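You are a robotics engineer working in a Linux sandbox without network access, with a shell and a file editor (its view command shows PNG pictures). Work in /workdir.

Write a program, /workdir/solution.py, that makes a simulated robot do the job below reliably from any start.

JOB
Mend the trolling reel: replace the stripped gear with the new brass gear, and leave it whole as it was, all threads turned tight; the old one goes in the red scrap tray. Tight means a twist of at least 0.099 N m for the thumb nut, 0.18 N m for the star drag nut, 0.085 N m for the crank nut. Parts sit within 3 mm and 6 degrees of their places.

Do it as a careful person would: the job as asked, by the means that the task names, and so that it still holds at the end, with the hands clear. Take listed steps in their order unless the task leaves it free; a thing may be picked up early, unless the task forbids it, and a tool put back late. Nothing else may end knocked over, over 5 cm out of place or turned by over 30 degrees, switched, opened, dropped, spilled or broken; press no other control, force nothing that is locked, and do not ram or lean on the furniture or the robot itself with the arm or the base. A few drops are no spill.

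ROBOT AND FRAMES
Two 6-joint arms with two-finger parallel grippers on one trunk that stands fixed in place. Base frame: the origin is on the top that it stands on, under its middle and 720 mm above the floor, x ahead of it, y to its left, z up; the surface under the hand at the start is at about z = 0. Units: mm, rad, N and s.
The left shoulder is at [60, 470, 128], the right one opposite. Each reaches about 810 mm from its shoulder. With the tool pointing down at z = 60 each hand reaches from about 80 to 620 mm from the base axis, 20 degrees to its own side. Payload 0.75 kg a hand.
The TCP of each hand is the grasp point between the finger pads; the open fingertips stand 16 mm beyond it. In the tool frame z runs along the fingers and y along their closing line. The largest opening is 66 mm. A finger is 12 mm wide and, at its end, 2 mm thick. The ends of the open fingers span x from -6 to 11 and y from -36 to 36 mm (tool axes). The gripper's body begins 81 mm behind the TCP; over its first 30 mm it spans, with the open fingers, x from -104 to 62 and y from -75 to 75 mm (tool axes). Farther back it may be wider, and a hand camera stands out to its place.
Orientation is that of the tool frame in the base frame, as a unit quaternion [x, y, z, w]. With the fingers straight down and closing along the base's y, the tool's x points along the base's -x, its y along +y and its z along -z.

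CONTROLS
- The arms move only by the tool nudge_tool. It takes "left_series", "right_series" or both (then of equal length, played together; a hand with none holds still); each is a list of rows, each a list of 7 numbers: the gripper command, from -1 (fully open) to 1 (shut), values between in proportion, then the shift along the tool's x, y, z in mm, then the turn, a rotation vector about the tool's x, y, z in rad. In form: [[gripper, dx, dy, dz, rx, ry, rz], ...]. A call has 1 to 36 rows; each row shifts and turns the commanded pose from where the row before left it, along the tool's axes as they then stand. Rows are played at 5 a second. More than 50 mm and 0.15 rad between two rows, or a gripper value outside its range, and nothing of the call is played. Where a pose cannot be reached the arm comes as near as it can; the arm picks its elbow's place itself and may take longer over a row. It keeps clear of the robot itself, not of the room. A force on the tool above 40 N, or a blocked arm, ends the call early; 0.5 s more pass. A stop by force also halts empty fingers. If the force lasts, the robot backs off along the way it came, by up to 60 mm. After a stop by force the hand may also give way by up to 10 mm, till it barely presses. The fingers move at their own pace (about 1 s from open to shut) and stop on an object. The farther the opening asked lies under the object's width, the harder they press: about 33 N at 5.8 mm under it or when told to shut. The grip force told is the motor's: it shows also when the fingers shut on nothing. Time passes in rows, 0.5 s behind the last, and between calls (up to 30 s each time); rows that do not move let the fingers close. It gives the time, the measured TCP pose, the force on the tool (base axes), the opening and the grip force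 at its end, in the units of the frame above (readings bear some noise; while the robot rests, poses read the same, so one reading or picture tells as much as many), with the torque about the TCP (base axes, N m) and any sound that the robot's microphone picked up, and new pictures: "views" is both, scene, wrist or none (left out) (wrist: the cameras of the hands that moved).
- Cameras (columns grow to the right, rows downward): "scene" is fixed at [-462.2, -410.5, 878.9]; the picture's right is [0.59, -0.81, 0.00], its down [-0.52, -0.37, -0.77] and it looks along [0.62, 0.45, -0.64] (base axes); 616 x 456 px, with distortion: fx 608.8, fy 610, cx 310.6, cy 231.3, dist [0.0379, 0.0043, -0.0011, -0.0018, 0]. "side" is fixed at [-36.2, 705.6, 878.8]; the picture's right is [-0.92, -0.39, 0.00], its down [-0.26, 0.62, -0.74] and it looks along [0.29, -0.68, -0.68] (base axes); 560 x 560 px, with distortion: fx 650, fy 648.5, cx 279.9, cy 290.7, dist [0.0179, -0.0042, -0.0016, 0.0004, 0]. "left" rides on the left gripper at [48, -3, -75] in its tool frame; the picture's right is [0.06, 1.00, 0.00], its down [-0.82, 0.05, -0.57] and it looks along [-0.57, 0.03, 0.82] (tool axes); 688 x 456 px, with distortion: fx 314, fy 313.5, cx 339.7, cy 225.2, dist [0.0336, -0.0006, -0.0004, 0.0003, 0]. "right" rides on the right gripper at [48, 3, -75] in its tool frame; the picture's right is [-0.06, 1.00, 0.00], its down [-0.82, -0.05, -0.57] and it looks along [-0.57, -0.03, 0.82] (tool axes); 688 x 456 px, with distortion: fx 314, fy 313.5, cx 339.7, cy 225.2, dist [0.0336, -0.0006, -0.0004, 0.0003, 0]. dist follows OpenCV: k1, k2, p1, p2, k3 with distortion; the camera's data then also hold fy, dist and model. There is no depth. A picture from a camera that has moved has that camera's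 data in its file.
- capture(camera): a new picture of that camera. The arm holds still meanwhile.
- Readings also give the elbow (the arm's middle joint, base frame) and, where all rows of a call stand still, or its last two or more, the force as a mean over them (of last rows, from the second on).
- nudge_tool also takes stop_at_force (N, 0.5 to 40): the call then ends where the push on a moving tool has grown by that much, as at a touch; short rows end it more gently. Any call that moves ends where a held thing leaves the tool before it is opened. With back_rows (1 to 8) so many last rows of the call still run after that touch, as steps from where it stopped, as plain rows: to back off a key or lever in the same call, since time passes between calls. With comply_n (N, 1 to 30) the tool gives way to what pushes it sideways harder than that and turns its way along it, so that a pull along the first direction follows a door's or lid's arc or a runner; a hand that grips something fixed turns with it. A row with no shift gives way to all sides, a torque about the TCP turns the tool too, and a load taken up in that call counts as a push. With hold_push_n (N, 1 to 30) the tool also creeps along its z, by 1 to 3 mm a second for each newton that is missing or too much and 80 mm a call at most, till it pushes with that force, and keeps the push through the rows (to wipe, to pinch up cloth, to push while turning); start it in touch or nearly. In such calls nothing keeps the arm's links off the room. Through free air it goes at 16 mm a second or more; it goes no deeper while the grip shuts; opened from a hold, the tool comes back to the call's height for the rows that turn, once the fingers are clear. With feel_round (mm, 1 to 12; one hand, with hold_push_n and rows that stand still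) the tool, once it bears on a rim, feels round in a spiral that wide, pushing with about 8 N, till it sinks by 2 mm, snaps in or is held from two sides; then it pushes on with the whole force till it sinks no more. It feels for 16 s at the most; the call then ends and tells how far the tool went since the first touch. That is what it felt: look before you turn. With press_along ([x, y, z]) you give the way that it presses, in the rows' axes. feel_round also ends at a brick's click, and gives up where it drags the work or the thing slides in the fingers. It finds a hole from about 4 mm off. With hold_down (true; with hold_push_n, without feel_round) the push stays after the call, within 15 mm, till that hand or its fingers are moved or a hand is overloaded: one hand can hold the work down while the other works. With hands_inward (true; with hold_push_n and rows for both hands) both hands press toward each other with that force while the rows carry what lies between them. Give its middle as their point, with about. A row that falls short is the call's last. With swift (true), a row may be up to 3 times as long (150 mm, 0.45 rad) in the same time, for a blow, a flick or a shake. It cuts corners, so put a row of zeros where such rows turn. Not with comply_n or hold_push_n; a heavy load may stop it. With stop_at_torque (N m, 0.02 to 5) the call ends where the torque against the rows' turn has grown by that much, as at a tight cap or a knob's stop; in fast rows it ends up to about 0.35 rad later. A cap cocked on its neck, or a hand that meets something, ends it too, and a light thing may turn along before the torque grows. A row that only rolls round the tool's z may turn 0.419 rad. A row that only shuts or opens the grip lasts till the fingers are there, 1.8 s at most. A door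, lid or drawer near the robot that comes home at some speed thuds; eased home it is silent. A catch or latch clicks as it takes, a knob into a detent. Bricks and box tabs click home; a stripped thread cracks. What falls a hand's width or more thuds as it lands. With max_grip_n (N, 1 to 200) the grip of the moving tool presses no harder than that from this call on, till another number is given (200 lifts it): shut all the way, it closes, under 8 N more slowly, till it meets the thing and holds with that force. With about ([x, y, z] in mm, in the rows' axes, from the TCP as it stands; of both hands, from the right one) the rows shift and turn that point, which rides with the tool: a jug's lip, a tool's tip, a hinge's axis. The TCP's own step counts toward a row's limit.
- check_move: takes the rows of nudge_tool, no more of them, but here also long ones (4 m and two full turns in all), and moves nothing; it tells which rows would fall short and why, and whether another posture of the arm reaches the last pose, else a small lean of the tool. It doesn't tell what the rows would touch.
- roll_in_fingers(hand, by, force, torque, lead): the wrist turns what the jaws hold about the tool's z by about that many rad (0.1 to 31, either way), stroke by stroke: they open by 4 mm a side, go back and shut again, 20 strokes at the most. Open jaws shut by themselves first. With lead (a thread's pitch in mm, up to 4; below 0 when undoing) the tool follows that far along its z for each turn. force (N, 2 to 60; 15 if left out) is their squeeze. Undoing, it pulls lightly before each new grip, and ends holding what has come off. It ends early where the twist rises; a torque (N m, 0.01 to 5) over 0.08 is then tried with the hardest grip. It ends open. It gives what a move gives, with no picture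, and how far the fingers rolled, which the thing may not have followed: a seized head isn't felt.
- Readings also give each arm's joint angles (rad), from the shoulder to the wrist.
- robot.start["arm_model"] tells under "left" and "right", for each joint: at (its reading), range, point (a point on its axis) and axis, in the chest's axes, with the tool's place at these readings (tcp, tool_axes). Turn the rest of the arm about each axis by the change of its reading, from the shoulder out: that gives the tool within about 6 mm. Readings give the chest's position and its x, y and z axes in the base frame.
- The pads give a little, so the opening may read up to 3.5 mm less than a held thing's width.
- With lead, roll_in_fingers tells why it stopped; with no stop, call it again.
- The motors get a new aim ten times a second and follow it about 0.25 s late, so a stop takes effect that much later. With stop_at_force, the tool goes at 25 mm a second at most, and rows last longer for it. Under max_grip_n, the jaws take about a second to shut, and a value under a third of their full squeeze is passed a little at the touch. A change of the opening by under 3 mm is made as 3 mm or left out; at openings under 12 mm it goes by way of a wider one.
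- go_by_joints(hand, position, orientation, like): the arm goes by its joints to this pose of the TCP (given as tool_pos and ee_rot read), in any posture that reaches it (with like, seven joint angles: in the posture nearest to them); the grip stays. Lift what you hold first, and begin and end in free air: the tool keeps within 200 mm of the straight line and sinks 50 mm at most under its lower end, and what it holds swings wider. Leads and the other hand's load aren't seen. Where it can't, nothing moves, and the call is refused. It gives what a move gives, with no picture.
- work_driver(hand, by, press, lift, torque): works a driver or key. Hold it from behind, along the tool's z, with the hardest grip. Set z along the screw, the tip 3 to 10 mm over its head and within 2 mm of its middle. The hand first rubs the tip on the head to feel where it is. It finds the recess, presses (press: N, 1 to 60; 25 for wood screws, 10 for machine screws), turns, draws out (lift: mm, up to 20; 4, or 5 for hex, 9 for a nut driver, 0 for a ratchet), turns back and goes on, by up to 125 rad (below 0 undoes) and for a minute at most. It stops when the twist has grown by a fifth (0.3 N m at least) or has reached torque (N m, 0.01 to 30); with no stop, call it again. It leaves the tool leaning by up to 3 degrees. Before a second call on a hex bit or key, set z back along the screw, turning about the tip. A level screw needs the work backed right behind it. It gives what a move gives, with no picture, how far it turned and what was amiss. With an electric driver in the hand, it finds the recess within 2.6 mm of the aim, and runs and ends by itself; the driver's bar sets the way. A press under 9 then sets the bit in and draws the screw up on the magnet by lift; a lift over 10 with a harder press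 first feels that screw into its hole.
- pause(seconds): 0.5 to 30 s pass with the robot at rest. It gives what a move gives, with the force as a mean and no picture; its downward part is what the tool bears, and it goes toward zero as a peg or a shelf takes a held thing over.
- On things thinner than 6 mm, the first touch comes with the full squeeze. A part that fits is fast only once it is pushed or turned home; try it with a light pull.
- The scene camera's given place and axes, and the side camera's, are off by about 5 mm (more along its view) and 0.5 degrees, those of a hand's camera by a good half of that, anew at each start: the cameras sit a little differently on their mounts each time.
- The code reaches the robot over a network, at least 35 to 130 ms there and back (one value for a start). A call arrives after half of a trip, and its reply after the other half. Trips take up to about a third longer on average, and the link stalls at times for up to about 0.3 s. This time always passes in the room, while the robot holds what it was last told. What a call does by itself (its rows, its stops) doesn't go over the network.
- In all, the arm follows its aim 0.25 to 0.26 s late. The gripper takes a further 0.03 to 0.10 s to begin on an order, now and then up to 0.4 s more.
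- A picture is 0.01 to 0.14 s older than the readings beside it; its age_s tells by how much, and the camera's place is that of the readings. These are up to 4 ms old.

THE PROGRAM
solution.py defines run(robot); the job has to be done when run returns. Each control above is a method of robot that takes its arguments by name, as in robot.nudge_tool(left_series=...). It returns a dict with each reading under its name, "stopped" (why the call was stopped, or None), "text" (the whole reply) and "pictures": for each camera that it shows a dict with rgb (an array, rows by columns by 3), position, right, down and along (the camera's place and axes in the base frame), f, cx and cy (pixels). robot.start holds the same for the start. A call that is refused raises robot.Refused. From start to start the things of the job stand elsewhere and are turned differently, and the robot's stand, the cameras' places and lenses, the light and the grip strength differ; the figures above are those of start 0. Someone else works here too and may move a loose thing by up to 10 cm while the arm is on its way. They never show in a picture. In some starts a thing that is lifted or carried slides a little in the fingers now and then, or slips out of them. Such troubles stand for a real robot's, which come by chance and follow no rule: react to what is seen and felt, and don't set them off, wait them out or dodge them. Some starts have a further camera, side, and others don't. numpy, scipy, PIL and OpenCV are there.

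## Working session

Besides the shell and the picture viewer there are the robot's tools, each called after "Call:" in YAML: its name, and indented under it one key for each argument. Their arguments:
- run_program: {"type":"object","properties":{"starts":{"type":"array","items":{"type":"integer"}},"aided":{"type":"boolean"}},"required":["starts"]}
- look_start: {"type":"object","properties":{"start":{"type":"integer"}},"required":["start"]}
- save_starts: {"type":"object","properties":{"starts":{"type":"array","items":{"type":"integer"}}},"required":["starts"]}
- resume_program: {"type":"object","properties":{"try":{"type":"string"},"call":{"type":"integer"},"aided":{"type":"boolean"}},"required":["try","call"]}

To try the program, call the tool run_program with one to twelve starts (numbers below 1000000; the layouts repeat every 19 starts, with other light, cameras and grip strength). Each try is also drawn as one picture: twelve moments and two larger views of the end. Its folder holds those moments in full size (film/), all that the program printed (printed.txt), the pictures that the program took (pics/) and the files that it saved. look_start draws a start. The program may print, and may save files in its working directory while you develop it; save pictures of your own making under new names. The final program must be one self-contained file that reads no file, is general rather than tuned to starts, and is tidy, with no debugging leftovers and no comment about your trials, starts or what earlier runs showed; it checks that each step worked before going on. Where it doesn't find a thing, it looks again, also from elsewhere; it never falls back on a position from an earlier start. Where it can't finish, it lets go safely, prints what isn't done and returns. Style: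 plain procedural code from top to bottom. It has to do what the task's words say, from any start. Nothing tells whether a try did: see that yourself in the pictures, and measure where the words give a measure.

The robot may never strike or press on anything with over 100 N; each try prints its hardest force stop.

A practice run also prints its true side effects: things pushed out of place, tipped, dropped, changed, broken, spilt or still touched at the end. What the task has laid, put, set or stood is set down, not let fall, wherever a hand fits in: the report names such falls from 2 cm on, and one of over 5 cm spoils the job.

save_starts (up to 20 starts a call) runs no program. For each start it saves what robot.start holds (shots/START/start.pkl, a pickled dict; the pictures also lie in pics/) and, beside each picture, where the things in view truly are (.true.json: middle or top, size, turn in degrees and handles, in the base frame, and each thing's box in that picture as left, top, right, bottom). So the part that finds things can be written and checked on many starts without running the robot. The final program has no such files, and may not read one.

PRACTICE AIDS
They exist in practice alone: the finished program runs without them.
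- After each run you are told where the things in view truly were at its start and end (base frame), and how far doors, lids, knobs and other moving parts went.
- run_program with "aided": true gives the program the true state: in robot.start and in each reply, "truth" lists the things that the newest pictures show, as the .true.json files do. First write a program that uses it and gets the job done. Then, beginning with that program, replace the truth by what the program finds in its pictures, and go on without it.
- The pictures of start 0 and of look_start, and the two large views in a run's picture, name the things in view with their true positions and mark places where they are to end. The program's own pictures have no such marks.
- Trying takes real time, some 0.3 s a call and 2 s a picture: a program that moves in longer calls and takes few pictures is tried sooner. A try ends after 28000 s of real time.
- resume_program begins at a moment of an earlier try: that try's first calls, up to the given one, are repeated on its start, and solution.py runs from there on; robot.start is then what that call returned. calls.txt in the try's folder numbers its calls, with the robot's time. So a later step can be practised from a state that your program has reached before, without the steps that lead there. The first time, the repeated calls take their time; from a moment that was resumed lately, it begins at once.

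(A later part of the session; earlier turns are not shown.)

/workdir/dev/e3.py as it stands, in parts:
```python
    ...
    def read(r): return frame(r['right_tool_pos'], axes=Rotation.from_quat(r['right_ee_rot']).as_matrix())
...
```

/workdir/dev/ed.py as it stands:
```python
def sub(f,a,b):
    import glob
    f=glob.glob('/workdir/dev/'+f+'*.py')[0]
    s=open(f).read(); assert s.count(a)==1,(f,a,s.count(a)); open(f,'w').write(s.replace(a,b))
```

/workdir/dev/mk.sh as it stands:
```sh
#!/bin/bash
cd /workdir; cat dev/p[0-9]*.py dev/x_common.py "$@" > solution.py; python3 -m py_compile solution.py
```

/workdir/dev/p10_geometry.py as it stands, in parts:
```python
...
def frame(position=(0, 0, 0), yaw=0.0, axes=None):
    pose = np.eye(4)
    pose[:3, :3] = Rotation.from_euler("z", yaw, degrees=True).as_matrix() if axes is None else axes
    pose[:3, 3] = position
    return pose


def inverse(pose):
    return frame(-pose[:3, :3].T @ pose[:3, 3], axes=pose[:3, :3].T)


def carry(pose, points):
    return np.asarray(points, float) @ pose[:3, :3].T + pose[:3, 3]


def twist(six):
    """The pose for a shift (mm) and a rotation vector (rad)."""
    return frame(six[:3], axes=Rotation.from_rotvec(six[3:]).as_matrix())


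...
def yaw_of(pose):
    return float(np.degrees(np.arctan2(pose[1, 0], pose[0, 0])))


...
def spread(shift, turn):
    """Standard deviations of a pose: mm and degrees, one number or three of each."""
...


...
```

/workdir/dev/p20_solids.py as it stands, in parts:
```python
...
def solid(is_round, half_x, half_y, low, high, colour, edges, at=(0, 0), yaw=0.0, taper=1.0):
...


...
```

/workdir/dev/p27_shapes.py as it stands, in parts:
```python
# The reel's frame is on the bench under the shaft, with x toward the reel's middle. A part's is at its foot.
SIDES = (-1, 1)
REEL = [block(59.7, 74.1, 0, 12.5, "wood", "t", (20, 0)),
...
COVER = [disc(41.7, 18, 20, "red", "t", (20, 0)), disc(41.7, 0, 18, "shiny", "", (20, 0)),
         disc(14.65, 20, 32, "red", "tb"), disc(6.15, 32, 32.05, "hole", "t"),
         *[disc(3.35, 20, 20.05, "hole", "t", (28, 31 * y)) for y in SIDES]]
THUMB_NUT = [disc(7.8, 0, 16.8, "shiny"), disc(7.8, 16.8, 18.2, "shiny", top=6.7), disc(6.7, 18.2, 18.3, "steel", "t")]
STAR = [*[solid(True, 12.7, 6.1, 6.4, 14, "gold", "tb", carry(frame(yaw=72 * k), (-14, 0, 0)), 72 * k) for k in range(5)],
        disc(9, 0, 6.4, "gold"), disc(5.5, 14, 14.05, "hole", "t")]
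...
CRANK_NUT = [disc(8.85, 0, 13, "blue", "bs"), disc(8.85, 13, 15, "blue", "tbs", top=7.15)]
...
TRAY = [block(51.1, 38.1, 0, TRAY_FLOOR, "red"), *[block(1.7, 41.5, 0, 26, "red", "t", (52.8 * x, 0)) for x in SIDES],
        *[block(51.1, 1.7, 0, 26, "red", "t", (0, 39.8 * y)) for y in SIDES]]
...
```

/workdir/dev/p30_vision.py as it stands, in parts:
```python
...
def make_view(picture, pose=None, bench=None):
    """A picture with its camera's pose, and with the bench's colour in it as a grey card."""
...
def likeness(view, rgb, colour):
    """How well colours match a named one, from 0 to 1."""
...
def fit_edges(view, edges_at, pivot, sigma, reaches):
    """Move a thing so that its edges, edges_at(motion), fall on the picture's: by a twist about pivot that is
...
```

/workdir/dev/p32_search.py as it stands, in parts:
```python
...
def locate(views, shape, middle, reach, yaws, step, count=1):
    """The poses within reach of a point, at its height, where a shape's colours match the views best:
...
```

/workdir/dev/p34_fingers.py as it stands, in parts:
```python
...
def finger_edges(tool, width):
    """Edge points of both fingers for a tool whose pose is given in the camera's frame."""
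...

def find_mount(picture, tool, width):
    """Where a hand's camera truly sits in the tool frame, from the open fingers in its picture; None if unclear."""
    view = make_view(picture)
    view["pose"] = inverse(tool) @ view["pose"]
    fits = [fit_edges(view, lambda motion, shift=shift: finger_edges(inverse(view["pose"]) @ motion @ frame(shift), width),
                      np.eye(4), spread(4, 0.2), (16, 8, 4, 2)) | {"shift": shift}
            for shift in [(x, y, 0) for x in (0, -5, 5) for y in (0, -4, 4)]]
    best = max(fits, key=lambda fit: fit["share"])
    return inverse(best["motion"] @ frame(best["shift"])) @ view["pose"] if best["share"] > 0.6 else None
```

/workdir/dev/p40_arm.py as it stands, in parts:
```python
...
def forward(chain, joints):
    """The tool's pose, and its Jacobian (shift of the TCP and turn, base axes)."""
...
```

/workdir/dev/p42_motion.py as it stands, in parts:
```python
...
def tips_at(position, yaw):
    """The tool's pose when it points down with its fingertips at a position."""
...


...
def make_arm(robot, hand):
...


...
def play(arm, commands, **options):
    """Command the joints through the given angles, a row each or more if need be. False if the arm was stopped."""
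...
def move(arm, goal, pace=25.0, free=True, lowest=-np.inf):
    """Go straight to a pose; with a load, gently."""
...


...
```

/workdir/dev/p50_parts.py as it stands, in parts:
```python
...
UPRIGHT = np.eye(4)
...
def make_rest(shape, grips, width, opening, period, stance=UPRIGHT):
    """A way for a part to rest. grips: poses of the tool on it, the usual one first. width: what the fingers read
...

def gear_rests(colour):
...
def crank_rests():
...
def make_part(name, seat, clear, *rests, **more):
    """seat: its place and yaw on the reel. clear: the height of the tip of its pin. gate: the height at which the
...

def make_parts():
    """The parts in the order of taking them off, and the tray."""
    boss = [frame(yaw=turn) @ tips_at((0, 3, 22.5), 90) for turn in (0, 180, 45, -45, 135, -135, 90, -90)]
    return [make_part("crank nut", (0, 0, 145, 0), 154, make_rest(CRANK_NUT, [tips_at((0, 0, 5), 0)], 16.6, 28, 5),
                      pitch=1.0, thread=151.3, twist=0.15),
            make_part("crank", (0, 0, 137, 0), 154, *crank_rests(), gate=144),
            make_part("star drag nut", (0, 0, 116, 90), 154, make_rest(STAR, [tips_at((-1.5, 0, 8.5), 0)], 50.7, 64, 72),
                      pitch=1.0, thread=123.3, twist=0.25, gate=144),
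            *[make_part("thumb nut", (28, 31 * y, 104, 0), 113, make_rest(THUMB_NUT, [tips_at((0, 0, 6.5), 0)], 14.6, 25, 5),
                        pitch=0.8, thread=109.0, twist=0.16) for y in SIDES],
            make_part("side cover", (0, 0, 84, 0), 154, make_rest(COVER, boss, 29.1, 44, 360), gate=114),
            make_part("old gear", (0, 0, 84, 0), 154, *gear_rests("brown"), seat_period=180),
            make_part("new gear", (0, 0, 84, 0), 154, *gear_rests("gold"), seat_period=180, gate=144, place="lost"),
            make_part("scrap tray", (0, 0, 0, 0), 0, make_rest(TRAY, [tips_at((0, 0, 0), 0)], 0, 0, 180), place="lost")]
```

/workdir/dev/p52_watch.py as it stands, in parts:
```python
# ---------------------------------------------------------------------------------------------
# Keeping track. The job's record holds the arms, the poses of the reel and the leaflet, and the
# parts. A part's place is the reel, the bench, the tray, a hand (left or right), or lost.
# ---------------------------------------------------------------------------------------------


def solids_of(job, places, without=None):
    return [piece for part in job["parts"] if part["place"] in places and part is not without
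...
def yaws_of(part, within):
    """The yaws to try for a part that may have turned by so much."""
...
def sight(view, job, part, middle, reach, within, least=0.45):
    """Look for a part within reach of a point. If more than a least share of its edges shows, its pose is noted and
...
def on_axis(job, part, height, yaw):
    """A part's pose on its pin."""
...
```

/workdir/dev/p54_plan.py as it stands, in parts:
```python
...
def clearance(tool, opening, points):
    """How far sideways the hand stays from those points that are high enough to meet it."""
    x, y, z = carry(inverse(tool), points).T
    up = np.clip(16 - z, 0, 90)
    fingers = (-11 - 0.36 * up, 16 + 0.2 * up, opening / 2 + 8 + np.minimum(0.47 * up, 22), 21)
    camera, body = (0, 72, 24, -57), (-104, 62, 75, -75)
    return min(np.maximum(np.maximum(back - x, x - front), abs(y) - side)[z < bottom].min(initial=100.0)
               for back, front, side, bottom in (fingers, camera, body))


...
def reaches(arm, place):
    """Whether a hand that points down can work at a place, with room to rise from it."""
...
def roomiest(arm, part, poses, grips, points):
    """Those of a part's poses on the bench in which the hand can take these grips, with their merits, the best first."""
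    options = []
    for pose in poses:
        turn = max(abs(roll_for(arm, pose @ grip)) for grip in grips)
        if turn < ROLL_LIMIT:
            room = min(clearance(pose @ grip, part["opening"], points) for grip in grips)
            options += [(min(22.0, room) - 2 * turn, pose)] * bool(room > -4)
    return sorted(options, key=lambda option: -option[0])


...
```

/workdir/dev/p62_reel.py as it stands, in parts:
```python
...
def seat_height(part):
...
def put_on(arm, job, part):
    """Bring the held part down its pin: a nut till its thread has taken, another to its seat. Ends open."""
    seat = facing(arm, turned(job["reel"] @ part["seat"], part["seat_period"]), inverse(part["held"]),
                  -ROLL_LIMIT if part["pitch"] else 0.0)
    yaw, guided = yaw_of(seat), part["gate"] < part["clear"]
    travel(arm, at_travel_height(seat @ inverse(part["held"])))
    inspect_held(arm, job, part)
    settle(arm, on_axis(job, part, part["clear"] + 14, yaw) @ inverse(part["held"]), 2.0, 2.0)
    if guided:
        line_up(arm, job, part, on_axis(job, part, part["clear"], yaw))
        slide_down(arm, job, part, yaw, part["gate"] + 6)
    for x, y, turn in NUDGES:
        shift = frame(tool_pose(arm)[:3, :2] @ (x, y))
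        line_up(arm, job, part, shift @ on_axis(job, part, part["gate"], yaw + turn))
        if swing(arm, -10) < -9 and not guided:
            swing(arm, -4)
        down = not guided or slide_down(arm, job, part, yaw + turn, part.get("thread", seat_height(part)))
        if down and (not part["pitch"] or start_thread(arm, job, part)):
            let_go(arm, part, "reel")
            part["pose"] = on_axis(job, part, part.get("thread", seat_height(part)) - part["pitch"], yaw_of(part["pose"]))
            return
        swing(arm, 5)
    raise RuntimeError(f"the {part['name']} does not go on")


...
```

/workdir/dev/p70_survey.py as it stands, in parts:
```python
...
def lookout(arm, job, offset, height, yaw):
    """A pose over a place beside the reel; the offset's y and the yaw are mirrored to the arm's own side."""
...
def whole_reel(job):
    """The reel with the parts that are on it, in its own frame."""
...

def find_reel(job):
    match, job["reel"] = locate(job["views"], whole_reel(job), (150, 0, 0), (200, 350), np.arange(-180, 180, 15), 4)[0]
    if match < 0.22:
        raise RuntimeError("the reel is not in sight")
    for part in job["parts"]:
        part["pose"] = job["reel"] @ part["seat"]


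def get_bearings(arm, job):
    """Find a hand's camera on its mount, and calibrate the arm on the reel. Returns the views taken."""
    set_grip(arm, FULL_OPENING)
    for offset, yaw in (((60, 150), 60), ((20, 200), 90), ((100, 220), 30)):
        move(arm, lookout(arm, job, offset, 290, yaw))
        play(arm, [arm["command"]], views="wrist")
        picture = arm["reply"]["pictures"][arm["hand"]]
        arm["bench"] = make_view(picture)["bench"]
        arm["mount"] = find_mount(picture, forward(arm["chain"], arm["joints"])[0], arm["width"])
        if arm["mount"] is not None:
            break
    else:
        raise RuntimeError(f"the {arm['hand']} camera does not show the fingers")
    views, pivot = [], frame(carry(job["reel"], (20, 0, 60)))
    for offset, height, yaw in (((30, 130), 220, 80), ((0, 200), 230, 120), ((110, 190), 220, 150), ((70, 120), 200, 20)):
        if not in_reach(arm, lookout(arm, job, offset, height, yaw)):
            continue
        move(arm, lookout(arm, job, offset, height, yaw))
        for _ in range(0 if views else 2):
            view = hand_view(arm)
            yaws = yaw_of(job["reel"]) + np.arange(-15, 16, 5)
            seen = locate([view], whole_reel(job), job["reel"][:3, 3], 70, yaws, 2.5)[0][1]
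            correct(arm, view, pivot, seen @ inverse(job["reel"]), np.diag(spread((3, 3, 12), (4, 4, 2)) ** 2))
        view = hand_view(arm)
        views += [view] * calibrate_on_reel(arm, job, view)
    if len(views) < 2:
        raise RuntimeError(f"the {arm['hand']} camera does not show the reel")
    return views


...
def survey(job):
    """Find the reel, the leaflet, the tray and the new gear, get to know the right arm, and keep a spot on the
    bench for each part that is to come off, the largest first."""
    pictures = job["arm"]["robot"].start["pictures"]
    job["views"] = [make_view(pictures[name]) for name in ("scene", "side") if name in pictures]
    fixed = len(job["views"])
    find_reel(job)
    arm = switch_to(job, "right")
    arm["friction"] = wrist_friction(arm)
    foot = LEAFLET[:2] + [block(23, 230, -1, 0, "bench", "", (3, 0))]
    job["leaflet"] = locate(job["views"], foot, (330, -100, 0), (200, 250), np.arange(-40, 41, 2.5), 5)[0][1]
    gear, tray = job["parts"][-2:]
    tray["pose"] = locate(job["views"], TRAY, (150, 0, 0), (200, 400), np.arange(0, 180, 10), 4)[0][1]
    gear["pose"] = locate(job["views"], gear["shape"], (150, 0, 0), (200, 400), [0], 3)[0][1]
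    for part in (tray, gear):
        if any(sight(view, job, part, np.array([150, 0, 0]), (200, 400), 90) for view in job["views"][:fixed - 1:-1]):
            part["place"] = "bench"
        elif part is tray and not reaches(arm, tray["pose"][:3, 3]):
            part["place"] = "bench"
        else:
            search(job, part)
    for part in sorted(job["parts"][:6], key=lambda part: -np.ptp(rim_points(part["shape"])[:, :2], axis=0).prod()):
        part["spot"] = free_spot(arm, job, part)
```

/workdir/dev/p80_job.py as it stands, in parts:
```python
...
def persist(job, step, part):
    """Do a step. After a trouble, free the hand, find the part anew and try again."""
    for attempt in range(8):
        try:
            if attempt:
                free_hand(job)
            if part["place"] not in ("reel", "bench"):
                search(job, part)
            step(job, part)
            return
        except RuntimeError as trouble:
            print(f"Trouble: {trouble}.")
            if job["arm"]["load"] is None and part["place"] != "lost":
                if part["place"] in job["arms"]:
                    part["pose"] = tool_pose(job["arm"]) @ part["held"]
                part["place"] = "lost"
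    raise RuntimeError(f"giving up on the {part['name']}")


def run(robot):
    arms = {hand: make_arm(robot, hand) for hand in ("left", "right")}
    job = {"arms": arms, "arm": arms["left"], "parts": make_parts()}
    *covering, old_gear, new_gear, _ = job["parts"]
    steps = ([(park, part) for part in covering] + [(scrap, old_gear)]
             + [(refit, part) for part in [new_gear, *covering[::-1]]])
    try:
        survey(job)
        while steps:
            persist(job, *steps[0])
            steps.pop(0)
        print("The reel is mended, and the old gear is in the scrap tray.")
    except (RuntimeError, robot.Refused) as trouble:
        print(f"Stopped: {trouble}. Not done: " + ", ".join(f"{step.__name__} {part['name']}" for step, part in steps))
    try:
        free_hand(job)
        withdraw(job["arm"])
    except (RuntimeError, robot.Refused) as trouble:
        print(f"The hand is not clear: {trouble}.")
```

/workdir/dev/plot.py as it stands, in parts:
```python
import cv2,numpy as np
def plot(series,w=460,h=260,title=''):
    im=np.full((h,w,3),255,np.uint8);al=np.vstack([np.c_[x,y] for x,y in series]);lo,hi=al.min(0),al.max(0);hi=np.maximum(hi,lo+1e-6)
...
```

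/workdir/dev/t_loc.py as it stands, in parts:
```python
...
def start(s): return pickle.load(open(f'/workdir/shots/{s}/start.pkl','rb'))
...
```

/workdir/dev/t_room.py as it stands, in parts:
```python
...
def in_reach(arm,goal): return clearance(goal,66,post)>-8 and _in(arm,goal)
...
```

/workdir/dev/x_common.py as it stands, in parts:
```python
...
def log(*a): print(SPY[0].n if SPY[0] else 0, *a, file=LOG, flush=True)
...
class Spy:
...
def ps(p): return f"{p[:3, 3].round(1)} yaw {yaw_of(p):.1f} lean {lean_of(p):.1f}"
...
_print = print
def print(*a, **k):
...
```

```bash
cd /workdir; cat > /tmp/e.py <<'EOF'
exec(open('/workdir/dev/ed.py').read())
sub('p70','''def find_reel(job):
    match, job["reel"] = locate(job["views"], whole_reel(job), (150, 0, 0), (200, 350), np.arange(-180, 180, 15), 4)[0]
    if match < 0.22:
        raise RuntimeError("the reel is not in sight")
    for part in job["parts"]:
        part["pose"] = job["reel"] @ part["seat"]
''','''def view_from(arm, pose):
    """Take a hand to a pose for a picture, before its camera has been found on its mount."""
    move(arm, pose)
    play(arm, [arm["command"]], views="wrist")
    return make_view(arm["reply"]["pictures"][arm["hand"]])


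def find_reel(job):
    """Find the reel in the fixed cameras' views or, failing that, from one place over the bench after another."""
    for place in (None, (170, -150), (120, -280), (200, -20)):
        views = [view_from(job["arms"]["right"], tips_at((*place, 270), 90))] if place else job["views"]
        match, job["reel"] = locate(views, whole_reel(job), BENCH_MIDDLE, BENCH_REACH, np.arange(-180, 180, 15), 4)[0]
        if match > 0.22:
            for part in job["parts"]:
                part["pose"] = job["reel"] @ part["seat"]
            return
    raise RuntimeError("the reel is nowhere to be seen")
''')
sub('p70','''        move(arm, lookout(arm, job, offset, 290, yaw))
        play(arm, [arm["command"]], views="wrist")
        picture = arm["reply"]["pictures"][arm["hand"]]
        arm["bench"] = make_view(picture)["bench"]
        arm["mount"] = find_mount(picture, forward(arm["chain"], arm["joints"])[0], arm["width"])
''','''        view = view_from(arm, lookout(arm, job, offset, 290, yaw))
        arm["bench"] = view["bench"]
        arm["mount"] = find_mount(view, forward(arm["chain"], arm["joints"])[0], arm["width"])
''')
sub('p34','''def find_mount(picture, tool, width):
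    """Where a hand's camera truly sits in the tool frame, from the open fingers in its picture; None if unclear."""
    view = make_view(picture)
    view["pose"] = inverse(tool) @ view["pose"]
    fits = [fit_edges(view, lambda motion, shift=shift: finger_edges(inverse(view["pose"]) @ motion @ frame(shift), width),
                      np.eye(4), spread(4, 0.2), (16, 8, 4, 2)) | {"shift": shift}
            for shift in [(x, y, 0) for x in (0, -5, 5) for y in (0, -4, 4)]]
    best = max(fits, key=lambda fit: fit["share"])
    return inverse(best["motion"] @ frame(best["shift"])) @ view["pose"] if best["share"] > 0.6 else None
''','''def find_mount(view, tool, width):
    """Where a hand's camera truly sits in the tool frame, from the open fingers in its view; None if unclear."""
    view = view | {"pose": inverse(tool) @ view["pose"]}
    best, mount = 0.6, None
    for shift in [frame((x, y, 0)) for x in (0, -5, 5) for y in (0, -4, 4)]:
        fit = fit_edges(view, lambda motion: finger_edges(inverse(view["pose"]) @ motion @ shift, width),
                        np.eye(4), spread(4, 0.2), (16, 8, 4, 2))
        if fit["share"] > best:
            best, mount = fit["share"], inverse(fit["motion"] @ shift) @ view["pose"]
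    return mount
''')
sub('p70','''# ---------------------------------------------------------------------------------------------


def side_of''','''# ---------------------------------------------------------------------------------------------

# The stretch of the bench that the hands can work on.
BENCH_MIDDLE, BENCH_REACH = np.array([150, 0, 0]), (200, 400)


def side_of''')
sub('p70','''    tray["pose"] = locate(job["views"], TRAY, (150, 0, 0), (200, 400), np.arange(0, 180, 10), 4)[0][1]
    gear["pose"] = locate(job["views"], gear["shape"], (150, 0, 0), (200, 400), [0], 3)[0][1]
    for part in (tray, gear):
        if any(sight(view, job, part, np.array([150, 0, 0]), (200, 400), 90) for view in job["views"][:fixed - 1:-1]):
            part["place"] = "bench"
        elif part is tray and not reaches(arm, tray["pose"][:3, 3]):
            part["place"] = "bench"
''','''    tray["pose"] = locate(job["views"], TRAY, BENCH_MIDDLE, BENCH_REACH, np.arange(0, 180, 10), 4)[0][1]
    gear["pose"] = locate(job["views"], gear["shape"], BENCH_MIDDLE, BENCH_REACH, [0], 3)[0][1]
    for part in (tray, gear):
        seen = any(sight(view, job, part, BENCH_MIDDLE, BENCH_REACH, 90) for view in job["views"][fixed:][::-1])
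        if seen or (part is tray and not reaches(arm, tray["pose"][:3, 3])):
            part["place"] = "bench"
''')
EOF
python3 /tmp/e.py; cat dev/p[0-9]*.py > /tmp/all.py; awk 'length>120{print FILENAME": "FNR": "$0}' dev/p[0-9]*.py | sed 's/dev\///'
```

```text
p27_shapes.py: 17: STAR = [*[solid(True, 12.7, 6.1, 6.4, 14, "gold", "tb", carry(frame(yaw=72 * k), (-14, 0, 0)), 72 * k) for k in range(5)],
p30_vision.py: 122:             paths.append([np.c_[radius * np.cos(a), radius * np.sin(a), a * 0 + level] for a in (angles, angles + 1e-3)])
p50_parts.py: 50:             make_part("star drag nut", (0, 0, 116, 90), 154, make_rest(STAR, [tips_at((-1.5, 0, 8.5), 0)], 50.7, 64, 72),
p50_parts.py: 52:             *[make_part("thumb nut", (28, 31 * y, 104, 0), 113, make_rest(THUMB_NUT, [tips_at((0, 0, 6.5), 0)], 14.6, 25, 5),
p52_watch.py: 102:     match, guess = max((locate([view], part["shape"], on_axis(job, part, height, 0)[:3, 3], 0, yaws_of(part, 36), 1.0)[0]
p54_plan.py: 40:     """Those of a part's poses on the bench in which the hand can take these grips, with their merits, the best first."""
p54_plan.py: 55:     return np.max([likeness(view, rgb, "bench") * seen > 0.4 for view, (rgb, seen) in zip(views, looks)], 0).mean() > 0.94
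p62_reel.py: 146:             part["pose"] = on_axis(job, part, part.get("thread", seat_height(part)) - part["pitch"], yaw_of(part["pose"]))
p70_survey.py: 63:     for offset, height, yaw in (((30, 130), 220, 80), ((0, 200), 230, 120), ((110, 190), 220, 150), ((70, 120), 200, 20)):
```

```bash
cd /workdir; cat > /tmp/e.py <<'EOF'
exec(open('/workdir/dev/ed.py').read())
BAR='# '+'-'*93+'\n'
def head(name,text):
    import glob
    f=glob.glob(f'/workdir/dev/{name}*.py')[0];s=open(f).read()
    open(f,'w').write(BAR+''.join('# '+l+'\n' for l in text.split('\n'))+BAR+('\n\n' if s.startswith('def') else '\n')+s)
sub('p10','import cv2\n','''"""Mend the trolling reel.

The right hand unscrews the crank nut, lifts off the crank, unscrews the star drag nut and both thumb nuts and lifts
off the side cover, standing each on a free spot of the bench. The stripped gear goes into the scrap tray, by way of
the left hand if the tray is out of the right one's reach. Then the new gear and all the parts go back on, and each
nut is turned until the wrist feels its twist.

The arms' readings are some degrees off, so every picture of the reel also serves to calibrate the arm that took it.
A part that has been moved, or has slipped, is looked for and taken anew.
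"""

import cv2
''')
head('p27','The shapes of the reel, its parts and the things round it. The reel\'s frame is on the bench\nunder the shaft, with x toward the reel\'s middle. A part\'s frame is at its foot.')
sub('p27',"# The reel's frame is on the bench under the shaft, with x toward the reel's middle. A part's is at its foot.\n",'')
head('p32','Searching: where in a view a shape\'s colours are.')
head('p34','The fingers in their own hand\'s pictures.')
head('p44','Looking from a hand, and calibrating its arm on what it sees.')
sub('p27','''STAR = [*[solid(True, 12.7, 6.1, 6.4, 14, "gold", "tb", carry(frame(yaw=72 * k), (-14, 0, 0)), 72 * k) for k in range(5)],
''','''STAR = [*[solid(True, 12.7, 6.1, 6.4, 14, "gold", "tb", carry(frame(yaw=yaw), (-14, 0, 0)), yaw)
          for yaw in range(0, 360, 72)],
''')
sub('p30','''            paths.append([np.c_[radius * np.cos(a), radius * np.sin(a), a * 0 + level] for a in (angles, angles + 1e-3)])
''','''            paths.append([np.c_[radius * np.cos(angle), radius * np.sin(angle), np.full(len(angle), level)]
                          for angle in (angles, angles + 1e-3)])
''')
s=open('/workdir/dev/p50_parts.py').read()
s=s[:s.index('def make_parts')]+'''def make_parts():
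    """The parts in the order of taking them off, then the new gear and the tray."""
    crank_nut = make_rest(CRANK_NUT, [tips_at((0, 0, 5), 0)], 16.6, 28, 5)
    star = make_rest(STAR, [tips_at((-1.5, 0, 8.5), 0)], 50.7, 64, 72)
    thumb_nut = make_rest(THUMB_NUT, [tips_at((0, 0, 6.5), 0)], 14.6, 25, 5)
    boss = [frame(yaw=turn) @ tips_at((0, 3, 22.5), 90) for turn in (0, 180, 45, -45, 135, -135, 90, -90)]
    return [make_part("crank nut", (0, 0, 145, 0), 154, crank_nut, pitch=1.0, thread=151.3, twist=0.15),
            make_part("crank", (0, 0, 137, 0), 154, *crank_rests(), gate=144),
            make_part("star drag nut", (0, 0, 116, 90), 154, star, pitch=1.0, thread=123.3, twist=0.25, gate=144),
            make_part("thumb nut", (28, -31, 104, 0), 113, thumb_nut, pitch=0.8, thread=109.0, twist=0.16),
            make_part("thumb nut", (28, 31, 104, 0), 113, thumb_nut, pitch=0.8, thread=109.0, twist=0.16),
            make_part("side cover", (0, 0, 84, 0), 154, make_rest(COVER, boss, 29.1, 44, 360), gate=114),
            make_part("old gear", (0, 0, 84, 0), 154, *gear_rests("brown"), seat_period=180),
            make_part("new gear", (0, 0, 84, 0), 154, *gear_rests("gold"), seat_period=180, gate=144, place="lost"),
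            make_part("scrap tray", (0, 0, 0, 0), 0, make_rest(TRAY, [UPRIGHT], 0, 0, 180), place="lost")]


'''
open('/workdir/dev/p50_parts.py','w').write(s)
sub('p52','''    match, guess = max((locate([view], part["shape"], on_axis(job, part, height, 0)[:3, 3], 0, yaws_of(part, 36), 1.0)[0]
                        for height in heights), key=lambda option: option[0])
''','''    places = [on_axis(job, part, height, 0)[:3, 3] for height in heights]
    match, guess = max((locate([view], part["shape"], place, 0, yaws_of(part, 36), 1.0)[0] for place in places),
                       key=lambda option: option[0])
''')
sub('p54','''"""Those of a part's poses on the bench in which the hand can take these grips, with their merits, the best first."""''','''"""Those of a part's poses in which the hand can take these grips, with their merits, the best first."""''')
sub('p54','''            options += [(min(22.0, room) - 2 * turn, pose)] * bool(room > -4)
''','''            if room > -4:
                options.append((min(22.0, room) - 2 * turn, pose))
''')
sub('p54','''    return np.max([likeness(view, rgb, "bench") * seen > 0.4 for view, (rgb, seen) in zip(views, looks)], 0).mean() > 0.94
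''','''    bare = [likeness(view, rgb, "bench") * seen > 0.4 for view, (rgb, seen) in zip(views, looks)]
    return np.max(bare, 0).mean() > 0.94
''')
sub('p54','''    """How far sideways the hand stays from those points that are high enough to meet it."""''','''    """How far sideways the hand stays from those points that are high enough to meet it. Its fingers, camera and
    body are boxes, each with its back, front, half width and bottom in the tool's frame."""''')
sub('p62','''    yaw, guided = yaw_of(seat), part["gate"] < part["clear"]
''','''    yaw, guided, stop = yaw_of(seat), part["gate"] < part["clear"], part.get("thread", seat_height(part))
''')
sub('p62','yaw + turn, part.get("thread", seat_height(part)))','yaw + turn, stop)')
sub('p62','on_axis(job, part, part.get("thread", seat_height(part)) - part["pitch"], yaw_of(part["pose"]))','on_axis(job, part, stop - part["pitch"], yaw_of(part["pose"]))')
sub('p70','''    for offset, height, yaw in (((30, 130), 220, 80), ((0, 200), 230, 120), ((110, 190), 220, 150), ((70, 120), 200, 20)):
        if not in_reach(arm, lookout(arm, job, offset, height, yaw)):
            continue
        move(arm, lookout(arm, job, offset, height, yaw))
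''','''    for x, y, height, yaw in ((30, 130, 220, 80), (0, 200, 230, 120), (110, 190, 220, 150), (70, 120, 200, 20)):
        if not in_reach(arm, lookout(arm, job, (x, y), height, yaw)):
            continue
        move(arm, lookout(arm, job, (x, y), height, yaw))
''')
sub('p80','''        except RuntimeError as trouble:
            print(f"Trouble: {trouble}.")''','''        except (RuntimeError, job["arm"]["robot"].Refused) as trouble:
            print(f"Trouble: {trouble}.")''')
sub('p80','''", ".join(f"{step.__name__} {part['name']}" for step, part in steps))''','''", ".join(f"{step.__name__} {part['name']}" for step, part in steps))''')
sub('p80','''        print(f"Stopped: {trouble}. Not done: " + ", ".join(f"{step.__name__} {part['name']}" for step, part in steps))
''','''        left = ", ".join(f"{step.__name__} the {part['name']}" for step, part in steps)
        print(f"Stopped: {trouble}. Not done: {left}.")
''')
EOF
python3 /tmp/e.py; awk 'length>120{print FILENAME": "FNR": "$0}' dev/p[0-9]*.py; python3 dev/undef.py; cat > dev/e23.py <<'EOF'
def run(robot):
    robot = Spy(robot)
    try:
        for name in ('scene', 'side'):
            if name in robot.start['pictures']: robot.start['pictures'][name]['rgb'] = np.full_like(robot.start['pictures'][name]['rgb'], 120)
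        arms = {hand: make_arm(robot, hand) for hand in ("left", "right")}
        job = {"arms": arms, "arm": arms["left"], "parts": make_parts()}
        survey(job); print('reel', ps(job['reel']), 'leaflet', ps(job['leaflet']), 'tray', ps(job['parts'][-1]['pose']), 'gear', ps(job['parts'][-2]['pose']))
        persist(job, park, job['parts'][0])
    except Exception: log(traceback.format_exc()); _print(traceback.format_exc()[-300:])
EOF
dev/mk.sh dev/e23.py
```

```text
undefined []
unused ['load', 'snap']
```

Call:
run_program:
  starts: [0,9]
  aided: true

```text
start 0: the program ran to its end; ended at 226 s after 120 calls; force stops 0; side effects: none; picture: runs/044_start0/film.png
truly, at the start (base frame, mm): new brass gear middle [245.0, -94.0, 8.0], turned -46.0 degrees; reel side cover middle [125.0, -110.0, 100.0], turned -90.0 degrees; reel crank middle [105.0, -110.0, 154.0], turned -90.0 degrees; thumb nut middle [133.0, -79.0, 113.0], turned -90.0 degrees; thumb nut middle [133.0, -141.0, 113.0], turned -90.0 degrees; star drag nut middle [105.0, -112.0, 123.0], turned -90.0 degrees; crank nut middle [105.0, -110.0, 153.0], turned -90.0 degrees; red scrap tray top [137.0, 147.0, 4.0], turned -85.0 degrees; rod handle leaflet middle [444.0, 630.0, 133.0], turned -90.0 degrees; reel leaflet middle [435.0, -146.0, 133.0], turned -107.0 degrees; reel seat middle [176.0, 765.0, 36.0], turned -74.0 degrees; blue trim ring middle [40.0, 633.0, 4.0], turned -121.0 degrees
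truly, at the end (base frame, mm): new brass gear middle [245.0, -94.0, 8.0], turned -46.0 degrees; reel side cover middle [125.0, -110.0, 100.0], turned -90.0 degrees; reel crank middle [105.0, -110.0, 154.0], turned -90.0 degrees; thumb nut middle [133.0, -79.0, 113.0], turned -90.0 degrees; thumb nut middle [133.0, -141.0, 113.0], turned -90.0 degrees; star drag nut middle [105.0, -112.0, 123.0], turned -90.0 degrees; crank nut middle [262.0, -162.0, 8.0], turned -90.0 degrees; red scrap tray top [137.0, 147.0, 4.0], turned -85.0 degrees; reel leaflet middle [435.0, -146.0, 133.0], turned -107.0 degrees; red scrap tray middle [137.0, 147.0, 13.0], turned -85.0 degrees; rod handle leaflet middle [444.0, 630.0, 133.0], turned -90.0 degrees
43 reel [114. -84.   0.] yaw 0.0 lean 0.0 leaflet [ 335. -130.    0.] yaw -17.5 lean 0.0 tray [145.7 176.    0. ] yaw 94.8 lean 0.0 gear [253.7 -67.5   0. ] yaw 0.0 lean 0.0

start 9: the program ran to its end; ended at 208 s after 112 calls; force stops 0; side effects: none; picture: runs/044_start9/film.png
truly, at the start (base frame, mm): new brass gear middle [16.0, -96.0, 8.0], turned 19.0 degrees; reel side cover middle [125.0, -10.0, 100.0], turned -90.0 degrees; reel crank middle [105.0, -10.0, 154.0], turned -90.0 degrees; thumb nut middle [133.0, 21.0, 113.0], turned -90.0 degrees; thumb nut middle [133.0, -41.0, 113.0], turned -90.0 degrees; star drag nut middle [105.0, -12.0, 123.0], turned -90.0 degrees; crank nut middle [105.0, -10.0, 153.0], turned -90.0 degrees; red scrap tray top [39.0, 210.0, 4.0], turned -90.0 degrees; reel leaflet middle [326.0, -116.0, 133.0], turned -92.0 degrees; red scrap tray middle [39.0, 210.0, 13.0], turned -90.0 degrees
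truly, at the end (base frame, mm): new brass gear middle [16.0, -96.0, 8.0], turned 19.0 degrees; reel side cover middle [125.0, -10.0, 100.0], turned -90.0 degrees; reel crank middle [105.0, -10.0, 154.0], turned -90.0 degrees; thumb nut middle [133.0, 21.0, 113.0], turned -90.0 degrees; thumb nut middle [133.0, -41.0, 113.0], turned -90.0 degrees; star drag nut middle [105.0, -12.0, 123.0], turned -90.0 degrees; crank nut middle [153.0, -267.0, 8.0], turned -59.0 degrees; red scrap tray top [39.0, 210.0, 4.0], turned -90.0 degrees; reel leaflet middle [326.0, -116.0, 133.0], turned -92.0 degrees; rod handle leaflet middle [444.0, 730.0, 133.0], turned -90.0 degrees
43 reel [102. -28.   0.] yaw 0.0 lean 0.0 leaflet [ 225. -125.    0.] yaw -2.5 lean 0.0 tray [ 37.3 216.2  -0. ] yaw 86.6 lean 0.0 gear [  13.4 -113.3    0. ] yaw 0.0 lean 0.0
```

```bash
cd /workdir; cat dev/p[0-9]*.py > solution.py; python3 -m py_compile solution.py; mkdir -p dev/old/v9; cp dev/p[0-9]*.py dev/old/v9/; wc -l solution.py; grep -n "truth\|open(\|pickle\|log(" solution.py
```

```text
1709 solution.py
144:    logs = np.log(rgb + 12.0)
145:    return np.stack([logs[..., 0] - logs[..., 1], logs[..., 2] - logs[..., 1], np.log(rgb.mean(-1) + 12.0)], -1)
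```

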